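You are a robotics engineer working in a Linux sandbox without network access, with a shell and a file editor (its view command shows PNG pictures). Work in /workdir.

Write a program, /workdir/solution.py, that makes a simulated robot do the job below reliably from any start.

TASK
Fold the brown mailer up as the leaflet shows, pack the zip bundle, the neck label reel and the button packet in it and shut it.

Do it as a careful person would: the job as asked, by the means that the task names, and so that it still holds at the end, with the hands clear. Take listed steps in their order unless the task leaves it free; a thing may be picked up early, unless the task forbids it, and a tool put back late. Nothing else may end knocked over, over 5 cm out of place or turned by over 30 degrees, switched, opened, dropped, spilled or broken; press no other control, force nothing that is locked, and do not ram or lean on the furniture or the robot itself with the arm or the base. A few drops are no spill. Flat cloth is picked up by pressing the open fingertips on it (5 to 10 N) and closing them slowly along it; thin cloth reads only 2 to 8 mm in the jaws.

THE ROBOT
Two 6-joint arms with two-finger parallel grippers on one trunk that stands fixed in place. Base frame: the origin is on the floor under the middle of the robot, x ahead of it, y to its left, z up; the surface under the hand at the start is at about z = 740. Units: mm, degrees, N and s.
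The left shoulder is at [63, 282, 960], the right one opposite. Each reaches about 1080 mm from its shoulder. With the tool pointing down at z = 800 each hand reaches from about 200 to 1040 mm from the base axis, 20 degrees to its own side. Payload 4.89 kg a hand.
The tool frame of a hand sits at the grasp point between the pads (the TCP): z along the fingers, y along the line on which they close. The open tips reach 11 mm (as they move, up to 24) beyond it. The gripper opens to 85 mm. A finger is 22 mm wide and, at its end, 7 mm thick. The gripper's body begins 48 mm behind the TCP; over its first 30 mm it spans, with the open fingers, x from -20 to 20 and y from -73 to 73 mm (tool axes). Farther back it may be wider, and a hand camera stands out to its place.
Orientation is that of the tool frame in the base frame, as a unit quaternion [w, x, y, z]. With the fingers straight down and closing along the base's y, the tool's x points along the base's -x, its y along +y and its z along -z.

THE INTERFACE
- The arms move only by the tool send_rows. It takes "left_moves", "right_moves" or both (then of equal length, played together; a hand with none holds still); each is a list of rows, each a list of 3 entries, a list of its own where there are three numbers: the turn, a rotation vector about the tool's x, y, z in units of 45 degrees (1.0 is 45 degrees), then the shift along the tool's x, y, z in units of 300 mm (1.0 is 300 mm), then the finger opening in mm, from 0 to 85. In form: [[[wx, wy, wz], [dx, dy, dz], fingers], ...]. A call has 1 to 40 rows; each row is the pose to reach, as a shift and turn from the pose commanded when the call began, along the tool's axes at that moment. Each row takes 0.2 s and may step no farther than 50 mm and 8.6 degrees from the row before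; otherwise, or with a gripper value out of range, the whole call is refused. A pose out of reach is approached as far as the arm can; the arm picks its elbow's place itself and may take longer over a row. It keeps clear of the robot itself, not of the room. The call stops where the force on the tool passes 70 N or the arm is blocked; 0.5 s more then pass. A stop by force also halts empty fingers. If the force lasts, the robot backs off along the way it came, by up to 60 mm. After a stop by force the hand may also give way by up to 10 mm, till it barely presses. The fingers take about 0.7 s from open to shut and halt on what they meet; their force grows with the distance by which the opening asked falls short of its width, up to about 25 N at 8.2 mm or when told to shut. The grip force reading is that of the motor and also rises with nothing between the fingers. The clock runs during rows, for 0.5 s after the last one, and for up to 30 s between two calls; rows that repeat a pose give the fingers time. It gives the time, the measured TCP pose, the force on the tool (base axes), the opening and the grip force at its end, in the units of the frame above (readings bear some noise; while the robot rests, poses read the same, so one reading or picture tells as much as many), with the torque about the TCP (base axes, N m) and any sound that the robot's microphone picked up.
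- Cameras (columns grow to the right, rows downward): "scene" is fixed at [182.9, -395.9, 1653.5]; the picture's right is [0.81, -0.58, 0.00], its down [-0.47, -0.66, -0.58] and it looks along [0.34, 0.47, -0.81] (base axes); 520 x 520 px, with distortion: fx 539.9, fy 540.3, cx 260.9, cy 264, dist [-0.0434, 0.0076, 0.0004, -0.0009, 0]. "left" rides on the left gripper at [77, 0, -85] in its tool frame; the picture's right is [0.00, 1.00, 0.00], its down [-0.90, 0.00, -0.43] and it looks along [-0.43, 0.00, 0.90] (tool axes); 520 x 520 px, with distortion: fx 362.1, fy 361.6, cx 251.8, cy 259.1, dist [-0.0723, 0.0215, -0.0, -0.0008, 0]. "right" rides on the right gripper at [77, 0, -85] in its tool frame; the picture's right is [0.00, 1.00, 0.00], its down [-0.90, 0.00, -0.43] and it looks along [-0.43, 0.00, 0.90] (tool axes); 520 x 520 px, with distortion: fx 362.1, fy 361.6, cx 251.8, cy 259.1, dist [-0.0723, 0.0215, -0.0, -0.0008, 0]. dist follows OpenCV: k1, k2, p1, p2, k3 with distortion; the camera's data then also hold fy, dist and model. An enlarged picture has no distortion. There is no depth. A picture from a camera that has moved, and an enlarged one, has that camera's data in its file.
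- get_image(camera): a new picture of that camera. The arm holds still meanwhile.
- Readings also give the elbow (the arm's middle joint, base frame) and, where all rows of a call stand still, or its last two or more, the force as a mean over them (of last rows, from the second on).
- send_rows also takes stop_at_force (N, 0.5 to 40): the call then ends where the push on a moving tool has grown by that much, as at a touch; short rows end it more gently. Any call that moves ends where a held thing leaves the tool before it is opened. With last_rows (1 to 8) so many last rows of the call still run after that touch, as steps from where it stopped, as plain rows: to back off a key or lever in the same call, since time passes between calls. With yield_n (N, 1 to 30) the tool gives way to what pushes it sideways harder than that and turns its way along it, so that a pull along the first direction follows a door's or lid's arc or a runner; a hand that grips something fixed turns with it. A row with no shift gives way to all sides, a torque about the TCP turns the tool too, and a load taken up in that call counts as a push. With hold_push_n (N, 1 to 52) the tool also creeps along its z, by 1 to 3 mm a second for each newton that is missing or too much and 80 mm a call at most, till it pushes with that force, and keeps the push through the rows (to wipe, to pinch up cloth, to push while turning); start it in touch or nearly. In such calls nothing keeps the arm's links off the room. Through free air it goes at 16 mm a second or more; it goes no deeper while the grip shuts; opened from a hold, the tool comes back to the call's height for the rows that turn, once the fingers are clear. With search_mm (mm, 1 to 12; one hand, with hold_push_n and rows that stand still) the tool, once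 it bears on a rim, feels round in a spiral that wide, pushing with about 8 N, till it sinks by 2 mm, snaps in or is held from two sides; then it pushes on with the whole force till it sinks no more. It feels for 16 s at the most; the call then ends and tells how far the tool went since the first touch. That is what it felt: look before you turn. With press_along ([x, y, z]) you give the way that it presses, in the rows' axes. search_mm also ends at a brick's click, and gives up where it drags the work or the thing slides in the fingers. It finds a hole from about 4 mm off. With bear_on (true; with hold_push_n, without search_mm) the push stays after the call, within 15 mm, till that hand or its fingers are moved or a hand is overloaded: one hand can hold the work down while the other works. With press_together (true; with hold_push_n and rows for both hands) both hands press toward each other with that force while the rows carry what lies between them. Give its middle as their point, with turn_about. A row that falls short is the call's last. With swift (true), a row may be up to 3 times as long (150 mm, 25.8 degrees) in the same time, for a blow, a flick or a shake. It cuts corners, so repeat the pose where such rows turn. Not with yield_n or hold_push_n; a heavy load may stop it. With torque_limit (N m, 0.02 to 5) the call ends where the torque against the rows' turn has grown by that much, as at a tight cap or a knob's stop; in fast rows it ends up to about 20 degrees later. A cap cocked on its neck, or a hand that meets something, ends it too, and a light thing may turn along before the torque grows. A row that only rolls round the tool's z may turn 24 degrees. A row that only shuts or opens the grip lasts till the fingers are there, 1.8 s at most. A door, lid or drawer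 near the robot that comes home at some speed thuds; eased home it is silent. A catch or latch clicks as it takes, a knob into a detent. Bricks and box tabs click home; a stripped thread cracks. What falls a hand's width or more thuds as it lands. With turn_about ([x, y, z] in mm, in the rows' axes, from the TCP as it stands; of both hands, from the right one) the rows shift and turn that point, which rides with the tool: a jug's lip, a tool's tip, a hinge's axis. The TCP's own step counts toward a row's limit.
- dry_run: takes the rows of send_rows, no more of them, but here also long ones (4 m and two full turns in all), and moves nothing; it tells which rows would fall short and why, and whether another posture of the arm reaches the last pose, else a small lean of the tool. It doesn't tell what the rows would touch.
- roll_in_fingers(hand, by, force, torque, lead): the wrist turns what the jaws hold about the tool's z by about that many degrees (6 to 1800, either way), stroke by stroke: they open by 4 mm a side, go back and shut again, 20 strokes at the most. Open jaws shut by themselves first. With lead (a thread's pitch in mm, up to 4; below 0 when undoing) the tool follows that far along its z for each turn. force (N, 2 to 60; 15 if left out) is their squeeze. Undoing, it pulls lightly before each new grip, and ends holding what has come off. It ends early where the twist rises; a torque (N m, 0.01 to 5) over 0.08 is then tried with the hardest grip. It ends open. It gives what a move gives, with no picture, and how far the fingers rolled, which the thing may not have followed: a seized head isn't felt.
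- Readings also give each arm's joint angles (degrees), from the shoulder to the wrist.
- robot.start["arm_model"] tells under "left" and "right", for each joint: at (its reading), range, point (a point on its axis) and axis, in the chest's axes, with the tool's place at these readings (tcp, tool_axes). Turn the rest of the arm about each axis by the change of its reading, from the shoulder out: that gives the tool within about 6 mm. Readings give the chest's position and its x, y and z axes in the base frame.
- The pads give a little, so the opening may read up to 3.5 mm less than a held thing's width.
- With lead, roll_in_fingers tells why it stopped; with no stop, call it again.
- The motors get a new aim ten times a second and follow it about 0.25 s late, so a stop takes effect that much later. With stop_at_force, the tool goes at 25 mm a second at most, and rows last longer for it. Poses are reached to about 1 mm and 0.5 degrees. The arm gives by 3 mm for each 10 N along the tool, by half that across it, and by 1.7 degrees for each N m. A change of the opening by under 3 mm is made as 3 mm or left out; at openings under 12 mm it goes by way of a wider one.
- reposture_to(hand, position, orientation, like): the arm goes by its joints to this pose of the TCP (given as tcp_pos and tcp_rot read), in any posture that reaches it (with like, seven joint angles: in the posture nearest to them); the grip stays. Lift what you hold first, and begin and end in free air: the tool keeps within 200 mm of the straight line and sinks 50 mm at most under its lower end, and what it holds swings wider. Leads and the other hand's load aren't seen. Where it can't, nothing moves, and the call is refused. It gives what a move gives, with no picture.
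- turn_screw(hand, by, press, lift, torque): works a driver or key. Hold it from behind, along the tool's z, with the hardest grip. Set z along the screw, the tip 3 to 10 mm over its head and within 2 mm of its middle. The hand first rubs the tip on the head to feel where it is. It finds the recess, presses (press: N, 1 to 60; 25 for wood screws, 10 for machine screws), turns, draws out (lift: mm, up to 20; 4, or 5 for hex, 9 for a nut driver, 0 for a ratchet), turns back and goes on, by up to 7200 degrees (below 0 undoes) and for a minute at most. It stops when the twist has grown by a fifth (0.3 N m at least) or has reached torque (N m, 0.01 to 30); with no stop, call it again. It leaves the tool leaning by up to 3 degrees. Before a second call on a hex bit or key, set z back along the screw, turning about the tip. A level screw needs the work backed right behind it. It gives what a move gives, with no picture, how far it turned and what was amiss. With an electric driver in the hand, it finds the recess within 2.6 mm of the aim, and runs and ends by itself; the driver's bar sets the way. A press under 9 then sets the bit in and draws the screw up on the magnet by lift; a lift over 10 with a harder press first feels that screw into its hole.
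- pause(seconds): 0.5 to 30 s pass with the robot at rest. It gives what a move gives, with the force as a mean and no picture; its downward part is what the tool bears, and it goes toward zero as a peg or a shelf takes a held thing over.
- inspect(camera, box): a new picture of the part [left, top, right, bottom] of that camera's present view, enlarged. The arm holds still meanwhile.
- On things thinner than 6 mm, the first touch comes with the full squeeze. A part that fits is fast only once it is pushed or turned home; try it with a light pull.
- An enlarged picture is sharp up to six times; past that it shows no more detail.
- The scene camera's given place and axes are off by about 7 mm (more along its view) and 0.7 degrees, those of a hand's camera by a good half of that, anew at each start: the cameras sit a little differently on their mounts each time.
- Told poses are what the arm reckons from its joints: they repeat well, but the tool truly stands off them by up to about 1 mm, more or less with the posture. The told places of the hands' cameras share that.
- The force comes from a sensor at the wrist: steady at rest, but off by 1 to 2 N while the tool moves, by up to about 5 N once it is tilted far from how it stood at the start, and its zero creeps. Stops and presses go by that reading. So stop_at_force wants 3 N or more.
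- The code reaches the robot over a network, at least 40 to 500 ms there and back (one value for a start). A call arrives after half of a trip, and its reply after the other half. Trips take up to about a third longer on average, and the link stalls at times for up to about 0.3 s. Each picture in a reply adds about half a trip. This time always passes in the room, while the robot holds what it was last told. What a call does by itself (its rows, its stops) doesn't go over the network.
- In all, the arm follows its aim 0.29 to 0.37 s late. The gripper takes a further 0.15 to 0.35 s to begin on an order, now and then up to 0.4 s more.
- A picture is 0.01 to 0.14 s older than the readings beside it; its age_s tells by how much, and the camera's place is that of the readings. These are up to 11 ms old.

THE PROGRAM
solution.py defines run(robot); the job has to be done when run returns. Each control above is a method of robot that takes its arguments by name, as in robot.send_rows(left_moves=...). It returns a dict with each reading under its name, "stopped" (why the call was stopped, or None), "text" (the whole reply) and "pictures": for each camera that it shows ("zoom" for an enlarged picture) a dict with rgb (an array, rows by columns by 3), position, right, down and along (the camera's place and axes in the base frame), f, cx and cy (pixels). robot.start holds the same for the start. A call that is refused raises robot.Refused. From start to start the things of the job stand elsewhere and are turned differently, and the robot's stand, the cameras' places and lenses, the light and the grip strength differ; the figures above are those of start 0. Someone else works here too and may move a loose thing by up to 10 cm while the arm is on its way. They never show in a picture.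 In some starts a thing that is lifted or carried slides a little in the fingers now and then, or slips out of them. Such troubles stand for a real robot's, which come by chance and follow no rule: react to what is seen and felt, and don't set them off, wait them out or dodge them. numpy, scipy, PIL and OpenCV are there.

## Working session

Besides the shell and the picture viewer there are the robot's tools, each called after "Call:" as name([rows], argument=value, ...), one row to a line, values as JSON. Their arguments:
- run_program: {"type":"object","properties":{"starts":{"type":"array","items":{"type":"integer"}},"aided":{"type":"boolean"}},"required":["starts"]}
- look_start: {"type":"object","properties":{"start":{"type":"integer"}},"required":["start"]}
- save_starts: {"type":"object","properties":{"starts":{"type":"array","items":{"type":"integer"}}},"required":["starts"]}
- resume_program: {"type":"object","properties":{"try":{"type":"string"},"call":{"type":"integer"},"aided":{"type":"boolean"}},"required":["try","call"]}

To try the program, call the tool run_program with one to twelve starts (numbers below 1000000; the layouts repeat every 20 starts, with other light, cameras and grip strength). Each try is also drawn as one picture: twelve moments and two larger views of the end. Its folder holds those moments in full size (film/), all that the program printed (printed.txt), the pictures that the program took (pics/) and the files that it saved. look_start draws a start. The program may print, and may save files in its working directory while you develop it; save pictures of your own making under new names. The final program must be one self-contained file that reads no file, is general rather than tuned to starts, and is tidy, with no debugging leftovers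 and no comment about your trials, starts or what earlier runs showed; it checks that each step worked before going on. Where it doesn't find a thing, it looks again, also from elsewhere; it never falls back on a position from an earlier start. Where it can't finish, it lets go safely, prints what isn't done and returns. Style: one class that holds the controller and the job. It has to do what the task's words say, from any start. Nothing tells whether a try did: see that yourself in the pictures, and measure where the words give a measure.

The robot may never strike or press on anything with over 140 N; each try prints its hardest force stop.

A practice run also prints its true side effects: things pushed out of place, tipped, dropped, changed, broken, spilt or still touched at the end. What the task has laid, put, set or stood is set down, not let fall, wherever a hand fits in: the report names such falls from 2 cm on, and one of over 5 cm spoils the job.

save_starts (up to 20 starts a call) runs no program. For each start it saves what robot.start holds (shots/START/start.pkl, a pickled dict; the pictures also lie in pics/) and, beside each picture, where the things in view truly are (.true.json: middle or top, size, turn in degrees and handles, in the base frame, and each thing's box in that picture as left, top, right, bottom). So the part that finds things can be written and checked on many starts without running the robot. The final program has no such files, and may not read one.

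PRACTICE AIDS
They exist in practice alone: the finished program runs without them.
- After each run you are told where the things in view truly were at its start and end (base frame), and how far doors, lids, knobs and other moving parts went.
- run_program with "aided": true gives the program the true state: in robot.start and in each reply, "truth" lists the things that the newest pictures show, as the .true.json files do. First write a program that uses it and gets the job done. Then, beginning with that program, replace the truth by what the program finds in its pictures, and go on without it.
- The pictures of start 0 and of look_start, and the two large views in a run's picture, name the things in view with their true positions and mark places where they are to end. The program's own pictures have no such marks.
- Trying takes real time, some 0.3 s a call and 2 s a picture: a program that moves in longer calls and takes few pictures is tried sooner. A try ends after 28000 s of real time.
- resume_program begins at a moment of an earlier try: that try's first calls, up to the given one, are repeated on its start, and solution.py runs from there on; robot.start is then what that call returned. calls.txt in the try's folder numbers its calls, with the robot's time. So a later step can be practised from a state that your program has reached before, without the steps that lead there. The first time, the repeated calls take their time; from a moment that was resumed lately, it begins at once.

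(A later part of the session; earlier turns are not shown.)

```bash
cd /workdir/src; cat dbg.py inj.py res.py mk.sh mock.py; cat /workdir/my/cut.sh
```

```text
# ---------------- practice wrapper (not part of the final program)
import pickle, traceback
np.set_printoptions(suppress=True,precision=1,linewidth=250)
LOG=open('log.txt','w',buffering=1); _print=print
def print(*a): _print(*a,file=LOG)
TN={'front wall':'front','back wall':'back','lid':'lid','tuck flap':'tuck flap'}
for _h in ('left','right'):
    TN.update({f'{_h} front ear':f'{_h} front ear',f'{_h} back ear':f'{_h} back ear',f'{_h} lid wing':f'{_h} wing',f'{_h} outer wall':f'{_h} outer',f'{_h} wall top':f'{_h} top',f'{_h} inner wall':f'{_h} inner'})
def short(k): return ''.join(w[0] for w in k.split()[:-1])+{'wing':'W','outer':'O','top':'T','inner':'I','lid':'Lid','flap':'F'}.get(k.split()[-1],k.split()[-1][0])
class Spy:
    def __init__(s,robot): s.r=robot; s.start=robot.start; s.Refused=robot.Refused; s.n=0; s.T={}; s.seen=[]; s.take(robot.start)
    def take(s,r):
        t=r.get('truth')
        if t:
            if isinstance(t,dict): t=t['things']
            s.seen=[]
            for x in t: k=x['name'].replace('brown mailer ',''); k=TN.get(k,k); s.T[k]=x; s.seen.append(k)
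        return r
    def __getattr__(s,name):
        def f(**kw): s.n+=1; return s.take(getattr(s.r,name)(**kw))
        return f
class Debug(Packer):
    TRUTH=False; VERBOSE=(); HOLDER_PICS=False
    def __init__(s,robot): super().__init__(Spy(robot)); s.stage=''; s.looks=[]; s.pics=[]
    def true(s):
        T=s.robot.T
        if 'brown mailer' not in T: return None
        m=T['brown mailer']; st=dict(x=m['centre'][0],y=m['centre'][1],heading=wrapped(m['yaw']+90))
        st.update({k:T[k]['now'] for k in s.robot.seen if 'now' in T[k]}); return st
    def angs(s,st): return ' '.join(f'{short(k)}={st[k]:.0f}' for k in (*PANELS,'rocked') if k in st and abs(st[k])>1.5)
    def tr(s):
        t=s.true()
        if not t: return ''
        m=s.robot.T['brown mailer']; return f"c{s.in_mailer_frame((t['x'],t['y']))} z{m['centre'][2]-740:.0f} h{t['heading']-s.box['heading']:.0f} "+s.angs(t)
    def send(s,rows,**o):
        r=super().send(rows,**o); M=turn(Z,-s.box['heading']); import sys
        f=sys._getframe(1)
        while f.f_code.co_name in ('move','move_both','grip','touch'): f=f.f_back
        print(f'  #{s.robot.n} {f.f_code.co_name}:{f.f_lineno}',*[f"|{HAND[h][0]} p{np.r_[s.in_mailer_frame(s.measured(h)[0]),s.measured(h)[0][2]-740].round()} e{M@(s.measured(h)[0]-s.aim[h][0])} F{(M@s.reading[HAND[h]+'_force']).round()} o{s.opening(h):.1f}" for h in rows],s.tr(),*([] if not r else ['STOP '+('touch' if 'changed by as' in r else r[:110])]),*re.findall(r'heard:.*',s.reading.get('text') or ''))
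        return r
    def picture(s,side):
        v=super().picture(side); s.pics.append((s.robot.n,side)); s.seen_all=getattr(s,'seen_all',{}); s.seen_all.update(s.true() or {}); return v
    def look(s,sides=HAND,reach=40,low=False):
        unsure=list(s.unsure)
        before=dict(s.box); s.seen_all={}; k=len(s.pics); err=None; s.last_look=None
        if s.TRUTH:
            s.stand_back(sides); views=[s.picture(h) for h in sides]
            if len(sides)==1: s.picture(-list(sides)[0])
            s.box={**before,**{k:v for k,v in s.seen_all.items() if 'inner' not in k}}
        else:
            try: views=super().look(sides,reach,low)
            except Setback as e: err=e
        t=dict(s.seen_all)
        s.looks.append(dict(stage=s.stage,before=before,after=dict(s.box),true=t,pics=s.pics[k:],sides=list(sides),unsure=list(unsure),reach=reach,low=low))
        pickle.dump(dict(looks=s.looks,tint=s.table_tint,mounting=s.mounting,edge=s.edge),open('looks.pkl','wb'))
        print(f'LOOK #{s.robot.n} {s.stage}',np.array([s.box[k] for k in ('x','y','heading')]),s.angs(s.box),s.last_look and '(%d %.2f)'%s.last_look,
              *([] if s.TRUTH or not t else ['ERR',np.array([s.box[k]-t[k] for k in ('x','y','heading')]),' '.join(f'{short(k)}{s.box[k]-t[k]:+.0f}' for k in PANELS if k in t and k in s.box and abs(s.box[k]-t[k])>3)]))
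        if err: raise err
        return views
    def note_goods(s,views):
        r=super().note_goods(views); print('GOODS',{k[:3]:(s.goods[k].at,round(s.goods[k].yaw),*([s.goods[k].at-s.robot.T[k]['centre'][:2]] if k in s.robot.T else [])) for k in r}); return r
    def attempt(s,step,*a):
        s.stage=step.__name__+''.join(f' {x}' for x in a)
        if type(s.robot.r).__name__=='M': s.robot.r.tag=s.stage
        print(f"== {s.stage} t={s.reading['time']:.0f} call {s.robot.n} edge {s.edge}")
        pickle.dump({k:getattr(s,k) for k in ('box','goods','edge','mounting','table_tint','aim')},open(f'state_{s.robot.n:03d}.pkl','wb'))
        def once(*a):
            r=step(*a); print('RESULT',s.stage,r); return r
        return super().attempt(once,*a)
def run(robot):
    P=Debug(robot)
    if type(robot).__name__=='M': robot.attach(P,globals())
    try: P.do_job()
    except Exception: print(traceback.format_exc()); _print('CRASH')
import os
START=int(os.getcwd().split('start')[-1]) if 'start' in os.getcwd() else -1
def inject_latch(sides):
    todo=set(sides); orig=Packer.latch_wall
    def f(s,side):
        if side not in todo: return orig(s,side)
        todo.discard(side); print('INJECT no latch')
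        s.clicked=False; s.move(side,[s.shifted(s.aim[side],z=70,opening=60),s.shifted(s.aim[side],v=side*20,z=120,opening=60)],60)
        s.box.update({f'{HAND[side]} {part}': 90 for part in ('outer', 'top', 'front ear', 'back ear')},front=90, back=90); return True
    Packer.latch_wall=f
def inject_shut():
    todo=[1,2]; orig=Packer.shut; mv=Debug.move
    def shut(s):
        if not todo: return orig(s)
        k=todo.pop(0); print('INJECT shut',k)
        if k==1:
            s.hold_side_wall(); s.unsure=['lid','tuck flap']
            def on(lid):
                p,n=outer_face('lid',{'back':89,'lid':lid},215,10); return s.against(p,n,leaning(20-lid/3,0),V,0,1)
            s.move(1,[s.shifted(on(-10),z=90),on(-10)],200); s.move(1,[on(a) for a in (0,20,40,60,70,80)],60); s.move(1,[s.shifted(on(80),u=60,z=60),s.shifted(on(80),u=60,z=170)],60)
            s.stop_pressing(-1,50,40); s.box.update({'lid':90,'tuck flap':90}); s.look(low=True); return False
        n=[0]
        def move(self,side,path,*a):
            if len(path)==3 and a==(40,) and path[0][2]==80: raise Setback('injected')
            return mv(self,side,path,*a)
        Debug.move=move
        try: return orig(s)
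        finally: Debug.move=mv
    Packer.shut=shut

def resumed(robot,d,state,look=None):
    P=Debug(robot); d='/workdir/runs/'+d
    for k,v in pickle.load(open(f'{d}/state_{state:03d}.pkl','rb')).items(): setattr(P,k,v)
    if look is not None:
        P.box=[L for L in pickle.load(open(d+'/looks.pkl','rb'))['looks'] if L['pics'][-1][0]==look][0]['after']
        for h in HAND: P.aim[h]=(*P.measured(h),0 if P.opening(h)<5 else min(85,P.opening(h)))
    return P
#!/bin/bash
# mk.sh final | mk.sh [extra python lines]
cd /workdir/src
if [ "$1" = final ]; then cat p0.py p1.py p2.py p2b.py p3.py p4.py > ../solution.py
else (cat p0.py p1.py p2.py p2b.py p3.py dbg.py; for l in "$@"; do echo "$l"; done) > ../solution.py; fi
# kinematic check of solution.py; the world is taken to be as the program believes
import sys,os,json; sys.path.insert(0,'/workdir/my'); os.makedirs('/tmp/mk',exist_ok=True); os.chdir('/tmp/mk')
import model,numpy as np
from types import SimpleNamespace as NS
start=int(sys.argv[1]); EDGE=float(sys.argv[2]); CLEAR=len(sys.argv)>3
class M(model.Mock):
    def attach(s,P,G):
        s.Pk=P; s.G=G; T={t['name']:t for t in s.truth}; s.truth=None; P.robot.T={}; s.hits={}
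        def survey():
            axes=G['pointing'](G['leaning'](10,0),-G['U'])
            P.move_both({side:[(np.array([500,50+side*220,1130.]),axes,85)] for side in (1,-1)},230)
            m=T['brown mailer']; P.box=dict(x=m['centre'][0],y=m['centre'][1],heading=m['yaw']+90); P.edge=EDGE; P.stand_back((1,-1))
            P.goods={k:NS(at=np.array(T[k]['centre'][:2],float),yaw=T[k]['yaw']) for k in G['GOODS']}
        def look(sides=(1,-1),reach=40,low=False):
            P.stand_back(sides); low and P.low_view(); P.box.setdefault('rocked',0); P.box={**{k:0 for k in G['PANELS'] if 'inner' not in k},**P.box}
            if P.stage.startswith('pack') and not P.carried: k=P.stage[5:]; P.goods[k].at=np.array([P.box['x'],P.box['y']])
            return []
        P.survey=survey; P.look=look; P.picture=lambda s:None; P.note_goods=lambda v:set(G['GOODS'])
        P.opening=lambda side:(P.carried.span if P.carried and P.carried.side==side else max(3,s.g[G['HAND'][side]]))
        touch=P.touch
        def t2(side,pose,force,speed=12):
            f=sys._getframe(1).f_code.co_name; d={'press_down':11,'bring_to_edge':10,'latch_wall':12,'shut':10}.get(f,0)
            touch(side,(pose[0]+[0,0,d],*pose[1:]),force,speed); P.clicked=True; return d
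        P.touch=t2
    def note(s,kind,val,txt):
        f=sys._getframe(1)
        while f and f.f_code.co_name in ('note','send_rows','f','send','move','move_both','grip','touch','t2','stand_back','look','press_down','pinch'): f=f.f_back
        where=f'{f.f_code.co_name}:{f.f_lineno}'
        if kind=='chest':
            val=min(max(P[0]-160,P[2]-797)-r for a,b,r in model.capsules(txt,s.q[txt])[2:] for P in np.linspace(a,b,5))
        if kind=='wall':
            w=model.capsules(txt,s.q[txt]); val=635-max(max(a[1],b[1])+r for a,b,r in w); val+=30
        if kind=='gap':
            for h in s.q:
                p,R=s.P[h]; W=np.vstack(list(model.gpts(s.g[h],12).values()))@R.T+p
                W2=np.vstack([W]+[np.linspace(a,b,4)+[r,0,0] for a,b,r in model.capsules(h,s.q[h])[2:]]); m=(W2[:,1]>-260)&(W2[:,1]<400)&(W2[:,2]<1020)
                if m.any(): super().note('leaf',(EDGE+465+0.2*(W2[m,2]-740)-W2[m,0]).min(),h+' '+where)
                super().note('beam',np.maximum(W[:,0]-160,W[:,2]-797).min(),h+' '+where)
                if CLEAR and h in s.moving and p[2]<1060:
                    b=s.Pk.box; Mx=model.rot([0,0,1],-b['heading']); sh={'front':'front','back':'back','lid':'lid','tuck flap':'tuck'}
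                    for hh in ('left','right'): sh.update({f'{hh} front ear':hh[0]+'fe',f'{hh} back ear':hh[0]+'be',f'{hh} wing':hh[0]+'wing',f'{hh} outer':hh[0]+'o',f'{hh} top':hh[0]+'t'})
                    for k,(d,part) in model.clear(Mx@(p-[b['x'],b['y'],740]),Mx@R,s.g[h],{sh[k]:v for k,v in b.items() if k in sh},lim=9,step=4).items():
                        D=s.hits.setdefault((s.tag,where,h[0]),{})
                        if k not in D or d<D[k][0]: D[k]=(d,part)
        super().note(kind,val,txt+' '+where)
    def send_rows(s,**kw):
        s.moving=[h for h in s.q if h+'_moves' in kw]; r=super().send_rows(**kw); r['stopped']=None; return r
    def report(s):
        th={'jstep':-20,'ik':-0.5,'lim':10,'sing':0.3,'low':30,'chest':30,'gap':40,'wall':45,'leaf':25,'beam':20}
        for (tag,k),(v,t) in s.worst.items():
            if v<th[k]: print(f'{tag:22s}{k:6s}{v:7.1f} {t}')
        for k,D in s.hits.items(): print(*k,model.fmt(D))
        print('time',round(s.t),'calls',s.n)
m=M(start); g={}
exec(open('/workdir/solution.py').read(),g); g['run'](m); m.report()
os.system(r"""grep -v "^  #\|^==\|True$\|^LOOK\|^GOODS" log.txt | tail -12""")
#!/bin/bash
# cut.sh RUN_START FROM [TO] : compact log excerpt
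awk -v a="$2" -v b="${3:-NEVER}" 'index($0,a){f=1} index($0,b){f=0} f' /workdir/runs/${1/_/_start}/log.txt | sed 's/STOP stopped in row \([0-9]*\) ([a-z]* hand): /STOP \1 /; s/; the commanded.*//; s/\[ */[/g; s/  */ /g; s/\. / /g; s/\.\]/]/g'
```

```bash
cd /workdir; my/cut.sh 031_41 "#144" | cut -c1-260 | head -70
```

```text
 #144 latch_wall:1002 |l p[-12 75 34] e[0.3 1.7 4.5] F[-1 5 12] o46.5 c[-0.4 0.8] z1 h0 f=82 b=87 lfe=94 lbe=92 lO=90 lT=84 lI=67
 #145 latch_wall:1002 |l p[-12 79 33] e[0.2 1.2 2.2] F[0 4 5] o34.5 c[-0.4 0.8] z1 h0 f=83 b=87 lfe=93 lbe=91 lO=90 lT=85 lI=75
 #146 latch_wall:1002 |l p[-12 84 32] e[-0.2 1.3 0.5] F[2 -0 2] o25.5 c[-0.4 0.8] z1 h0 f=83 b=87 lfe=90 lbe=90 lO=90 lT=83 lI=84
 #147 latch_wall:1002 |l p[-12 86 33] e[-0.1 -0.2 0.8] F[1 -2 3] o18.3 c[-0.4 0.8] z1 h0 f=83 b=87 lfe=89 lbe=89 lO=90 lT=74 lI=98
 #148 latch_wall:1002 |l p[-12 90 32] e[-0.3 0.3 0.5] F[1 -1 1] o11.1 c[-0.4 0.8] z1 h0 f=83 b=87 lfe=90 lbe=90 lO=90 lT=69 lI=109 STOP 2 the held thing left the tool
 #149 latch_wall:1002 |l p[-12 90 33] e[-0.2 0.3 0.6] F[1 -0 -0] o11.1 c[-0.4 0.8] z2 h0 f=83 b=87 lfe=90 lbe=90 lO=90 lT=69 lI=109
 #150 latch_wall:1002 |l p[-12 90 32] e[-0.2 0.1 0.5] F[-1 3 4] o9.3 c[-0.4 -0.2] z2 h0 f=83 b=87 lfe=90 lbe=90 lO=90 lT=70 lI=110
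 #151 latch_wall:1004 |l p[-12 90 31] e[0.4 -0.4 -0.5] F[-1 0 0] o26.4 c[-0.4 0.8] z2 h0 f=83 b=87 lfe=90 lbe=90 lO=90 lT=69 lI=110
 #152 latch_wall:1005 |l p[-12 90 116] e[0 -0.2 -0 ] F[0 0 -0] o26.4 c[-0.4 0.8] z2 h0 b=87 lfe=90 lbe=90 lO=90 lT=69 lI=110
 #153 latch_wall:1006 |l p[-12 90 116] e[0 -0.3 -0.1] F[0 1 -0] o0.0 c[-0.4 0.8] z2 h0 b=87 lfe=90 lbe=90 lO=90 lT=69 lI=110
 #154 latch_wall:1007 |l p[-12 90 106] e[0.3 -0.2 0.6] F[0 -0 0] o0.0 c[-0.4 0.8] z2 h0 b=87 lfe=90 lbe=90 lO=90 lT=69 lI=110
 #155 latch_wall:1009 |l p[-12 90 100] e[-0.2 0.5 16.2] F[-0 1 3] o0.0 c[-0.4 0.8] z2 h0 b=87 lfe=90 lbe=90 lO=90 lT=69 lI=109 STOP touch
 #156 latch_wall:1009 |l p[-12 89 100] e[-0.2 0.3 16.2] F[1 1 3] o0.0 c[-0.4 0.8] z2 h0 b=87 lfe=90 lbe=90 lO=90 lT=69 lI=110 STOP touch
 #157 latch_wall:1010 |l p[-12 90 144] e[0 0.3 -1.2] F[0 0 -0] o0.0 c[-0.4 0.8] z2 h0 b=87 lfe=85 lbe=86 lO=62 lT=47 lI=66
 #158 latch_wall:1011 |l p[-37 150 173] e[0.1 0.2 -1.7] F[0 0 0] o0.0 c[-0.4 0.8] z2 h0 b=87 lfe=84 lT=47 lI=65
 #159 close_side:1058 |r p[57 -97 51] e[-0.4 0.2 1.7] F[3 2 3] o38.1 c[-0.4 0.8] z1 h0 b=80 lfe=84 lT=47 lI=65
 #160 close_side:1059 |r p[57 -187 86] e[-0.8 -0.7 1.5] F[3 2 3] o38.1 c[-0.4 0.8] z1 h0 lfe=84 lbe=84 lO=50 lT=47 lI=65
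 #161 stand_back:297 |l p[15 141 318] e[0.6 0.9 -1.5] F[0 1 -0] o85.2 |r p[15 -142 322] e[-0.4 -2.4 1.5] F[0 -0 0] o85.2 c[-0.4 0.8] z1 h0 b=80 lfe=84 lbe=84 lO=50 lT=47 lI=65
LOOK #163 close_side 1 [492.1 0.6 -0.2] f=83 b=79 lfe=90 lbe=90 lO=50 lT=89 rT=3 (400 0.99) ERR [0.1 0.6 -0.2] lfe+6 lbe+6 lT+42
RESULT close_side 1 False
 #164 pinch:826 |r p[64 -98 50] e[0.1 0.6 -0.5] F[3 1 3] o39.9 c[-0.1 -0.6] z1 h0 f=82 b=80 lbe=84
 #165 pinch:827 |r p[64 -98 50] e[0.1 0.5 -0.5] F[3 1 3] o2.7 c[-0.1 -0.6] z2 h0 f=82 b=79 lbe=84
 #166 close_side:1030 |r p[59 -98 51] e[0.7 0.3 1.6] F[4 2 8] o3.3 c[1.9 -0.6] z2 h0 f=82 b=87 lbe=84
 #167 stand_back:297 |l p[15 140 321] e[0.3 0 0.8] F[0 0 0] o85.2 c[1 0] z1 h0 f=82 b=87 lbe=84
LOOK #168 close_side 1 [494.7 0.5 -0.4] f=82 b=87 lfe=89 lbe=89 lO=49 lT=89 rfe=-3 (161 0.99) ERR [0.7 0.5 -0.4] lbe+6
 #169 catch_flap:990 |l p[-13 171 96] e[-0.6 -0.5 0.6] F[-0 -0 0] o81.9 c[-0.7 -0.5] z2 h0 b=87 lfe=84 lbe=84 lO=50 lT=47 lI=65
 #170 catch_flap:991 |l p[-12 80 89] e[-0.3 -0.3 0.6] F[-1 1 -0] o48.3 c[-0.7 -0.5] z2 h0 f=81 b=87 lfe=89 lbe=89 lO=89 lT=47 lI=65
 #171 close_side:1053 |l p[-13 81 85] e[-0.6 0.5 1 ] F[-0 1 1] o42.3 c[-0.7 -0.5] z2 h0 f=81 b=87 lfe=89 lbe=89 lO=88 lT=47 lI=65
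 #172 close_side:1053 |l p[-13 79 79] e[-0.8 0.1 1.5] F[-0 1 0] o39.9 c[-0.7 -1.5] z2 h0 f=81 b=87 lfe=89 lbe=89 lO=88 lT=52 lI=68
 #173 close_side:1053 |l p[-12 79 70] e[-0.2 0.3 1.6] F[-1 1 2] o37.2 c[-0.7 -0.5] z2 h0 f=81 b=87 lfe=89 lbe=89 lO=88 lT=59 lI=75
 #174 close_side:1053 |l p[-13 78 58] e[-0.5 -0.1 0.9] F[1 1 1] o32.4 c[-0.7 -1.5] z1 h0 f=81 b=87 lfe=89 lbe=89 lO=89 lT=66 lI=84
 #175 latch_wall:1000 |l p[-12 73 44] e[-0.3 -0.1 0.6] F[1 0 1] o44.7 c[-0.7 -1.5] z2 h0 f=81 b=87 lfe=89 lbe=89 lO=88 lT=64 lI=83
 #176 latch_wall:1002 |l p[-12 73 34] e[-0.3 0 4.9] F[-1 5 11] o44.4 c[-0.7 -1.5] z1 h0 f=81 b=87 lfe=90 lbe=91 lO=90 lT=66 lI=86
 #177 latch_wall:1002 |l p[-12 78 32] e[-0.4 0.2 1.3] F[1 2 3] o32.7 c[-0.7 -1.5] z1 h0 f=81 b=87 lfe=90 lbe=90 lO=90 lT=67 lI=94
 #178 latch_wall:1002 |l p[-13 82 32] e[-0.6 -0.6 0.6] F[1 -1 0] o26.1 c[-0.7 -1.5] z2 h0 f=81 b=87 lfe=90 lbe=90 lO=90 lT=69 lI=98
 #179 latch_wall:1002 |l p[-13 86 32] e[-0.6 -0.4 0 ] F[0 -0 -0] o17.1 c[-0.7 -1.5] z2 h0 f=82 b=87 lfe=90 lbe=90 lO=90 lT=69 lI=105
 #180 latch_wall:1002 |l p[-12 90 33] e[-0.4 0 0.8] F[-0 2 0] o9.3 c[0.3 -0.5] z2 h0 f=82 b=87 lfe=90 lbe=90 lO=90 lT=70 lI=110
 #181 latch_wall:1002 |l p[-12 90 33] e[-0.4 -0.6 1 ] F[0 0 0] o9.3 c[0.3 -0.5] z2 h0 f=82 b=87 lfe=90 lbe=90 lO=90 lT=70 lI=110
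 #182 latch_wall:1004 |l p[-13 90 33] e[-0.5 -0.6 1 ] F[-0 0 -0] o26.4 c[0.3 -0.5] z2 h0 f=82 b=87 lfe=90 lbe=90 lO=90 lT=69 lI=110
 #183 latch_wall:1005 |l p[-13 90 116] e[-0.8 0 0.3] F[0 1 -0] o26.4 c[0.3 -0.5] z2 h0 b=87 lfe=90 lbe=90 lO=90 lT=69 lI=110
 #184 latch_wall:1006 |l p[-13 90 116] e[-0.9 0 0.3] F[0 1 -0] o0.0 c[0.3 -0.5] z2 h0 b=87 lfe=84 lbe=84 lO=51 lT=46 lI=66
 #185 latch_wall:1007 |l p[-12 90 107] e[-0.4 -0.3 0.9] F[0 -0 0] o0.0 c[0.3 -0.5] z2 h0 b=87 lfe=84 lbe=84 lO=51 lT=46 lI=66
 #186 latch_wall:1009 |l p[-12 89 100] e[-0.1 0.1 16.2] F[-1 -0 3] o0.0 c[0.3 -0.5] z2 h0 b=87 lfe=85 lbe=84 lO=50 lT=50 lI=67 STOP touch
 #187 latch_wall:1009 |l p[-12 89 100] e[-0.1 -0.6 16.1] F[-1 0 4] o0.0 c[0.3 -0.5] z2 h-1 b=87 lfe=87 lbe=84 lO=51 lT=48 lI=69 STOP touch
 #188 latch_wall:1010 |l p[-12 90 144] e[-0.3 -0.2 -1.2] F[-0 0 -0] o0.0 c[0.3 -0.5] z2 h0 b=87 lfe=84 lbe=84 lO=50 lT=48 lI=66
 #189 latch_wall:1011 |l p[-37 150 174] e[-0.1 -0.1 -0.8] F[1 -0 0] o0.0 c[-0.7 -0.5] z2 h0 b=87 lfe=84 lT=48 lI=66
 #190 close_side:1058 |r p[56 -98 51] e[0.8 0.3 1.5] F[3 2 3] o38.1 c[-0.7 -0.5] z1 h0 b=80 lfe=84 lT=48 lI=66
 #191 close_side:1059 |r p[57 -188 86] e[0.3 -0.2 1.8] F[3 1 3] o38.1 c[-0.7 -0.5] z1 h0 lfe=84 lbe=84 lO=50 lT=48 lI=66
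 #192 stand_back:297 |l p[14 140 319] e[-0.1 -0.6 -0.9] F[-0 1 -1] o84.9 |r p[18 -140 322] e[1.6 0 1.6] F[-0 -0 0] o85.2 c[-0.7 -0.5] z1 h0 b=80 lfe=84 lbe=84 lO=50 lT=48 lI=66
LOOK #194 close_side 1 [494.1 0.5 -0.6] f=82 b=79 lfe=90 lbe=89 lO=50 lT=89 rT=2 (403 0.99) ERR [0.1 0.5 -0.6] lfe+6 lbe+6 lT+41
RESULT close_side 1 False
 #195 pinch:826 |r p[63 -98 51] e[-0.1 0.1 0.2] F[3 1 3] o40.5 c[-0.1 -0.5] z1 h1 f=82 b=80 lbe=84
 #196 pinch:827 |r p[63 -98 51] e[-0.2 -0 0.1] F[3 1 3] o2.7 c[-0.1 -0.5] z2 h-0 f=82 b=79 lbe=84
 #197 close_side:1030 |r p[57 -98 52] e[0.7 0.1 2 ] F[3 1 9] o3.3 c[-0.1 -0.5] z2 h1 f=82 b=87 lbe=84
 #198 stand_back:297 |l p[15 141 319] e[0.3 0.7 -0.8] F[0 0 0] o84.9 c[1 0] z2 h0 f=82 b=87 lbe=84
LOOK #199 close_side 1 [494 -0.4 -0.2] f=81 b=87 lfe=89 lbe=89 lO=49 lT=89 rfe=-3 rT=2 (168 0.99) ERR [0 -0.4 -0.2] lbe+6
 #200 catch_flap:990 |l p[-13 170 95] e[-1 -2.2 0.2] F[-0 -1 -0] o84.9 c[-0 0.4] z2 h0 b=87 lfe=84 lbe=84 lO=50 lT=48 lI=66
 #201 catch_flap:991 |l p[-13 78 90] e[-0.6 -1.9 1.1] F[-0 1 -2] o48.3 c[-1 -0.6] z2 h0 f=81 b=87 lfe=90 lbe=90 lO=90 lT=48 lI=64
 #202 close_side:1053 |l p[-12 79 86] e[-0.2 -1.4 1.2] F[-0 1 1] o42.9 c[-1 -0.6] z2 h0 f=81 b=87 lfe=90 lbe=90 lO=90 lT=48 lI=64
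 #203 close_side:1053 |l p[-12 78 79] e[-0.3 -1.4 2.2] F[-1 2 3] o40.5 c[-1 -0.6] z1 h0 f=81 b=87 lfe=90 lbe=90 lO=90 lT=50 lI=66
 #204 close_side:1053 |l p[-13 77 71] e[-0.6 -1.7 2.1] F[1 2 2] o38.1 c[-1 -0.6] z1 h0 f=81 b=87 lfe=90 lbe=90 lO=90 lT=57 lI=74
 #205 close_side:1053 |l p[-13 77 59] e[-1 -1.6 1.7] F[0 2 2] o32.7 c[-1 -0.6] z2 h1 f=81 b=87 lfe=90 lbe=90 lO=90 lT=63 lI=85
 #206 latch_wall:1000 |l p[-12 71 46] e[0.1 -1.7 2.2] F[-0 2 2] o44.7 c[-1 -0.6] z1 h1 f=81 b=87 lfe=90 lbe=90 lO=90 lT=62 lI=82
 #207 latch_wall:1002 |l p[-12 73 35] e[0.2 -0.3 5.2] F[-1 8 11] o45.9 c[-1 -0.6] z1 h1 f=81 b=87 lfe=91 lbe=93 lO=90 lT=66 lI=85
 #208 latch_wall:1002 |l p[-12 77 34] e[0.1 -0.8 3.6] F[0 6 6] o34.5 c[-1 -0.6] z1 h1 f=81 b=87 lfe=91 lbe=93 lO=90 lT=65 lI=93
 #209 latch_wall:1002 |l p[-12 81 34] e[-0.2 -1.9 2.3] F[0 3 4] o25.5 c[-1 -1.6] z1 h1 f=81 b=87 lfe=91 lbe=90 lO=90 lT=67 lI=99
 #210 latch_wall:1002 |l p[-12 84 33] e[-0.1 -2.4 1 ] F[-0 1 1] o17.7 c[-1 -1.6] z1 h1 f=81 b=87 lfe=90 lbe=90 lO=90 lT=68 lI=105 STOP 2 the held thing left the tool
 #211 latch_wall:1002 |l p[-12 86 32] e[0 -0.4 0.1] F[1 -1 0] o17.7 c[-1 -1.6] z2 h1 f=81 b=87 lfe=89 lbe=90 lO=90 lT=69 lI=105
 #212 latch_wall:1002 |l p[-12 89 32] e[0.2 -0.6 0.2] F[1 -3 0] o11.1 c[-1 -0.6] z2 h0 f=81 b=87 lfe=90 lbe=90 lO=90 lT=69 lI=109
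 #213 latch_wall:1002 |l p[-12 90 32] e[-0.3 -0.4 0.3] F[2 -3 1] o9.6 c[-1 -0.6] z2 h0 f=81 b=87 lfe=90 lbe=90 lO=90 lT=70 lI=111
```

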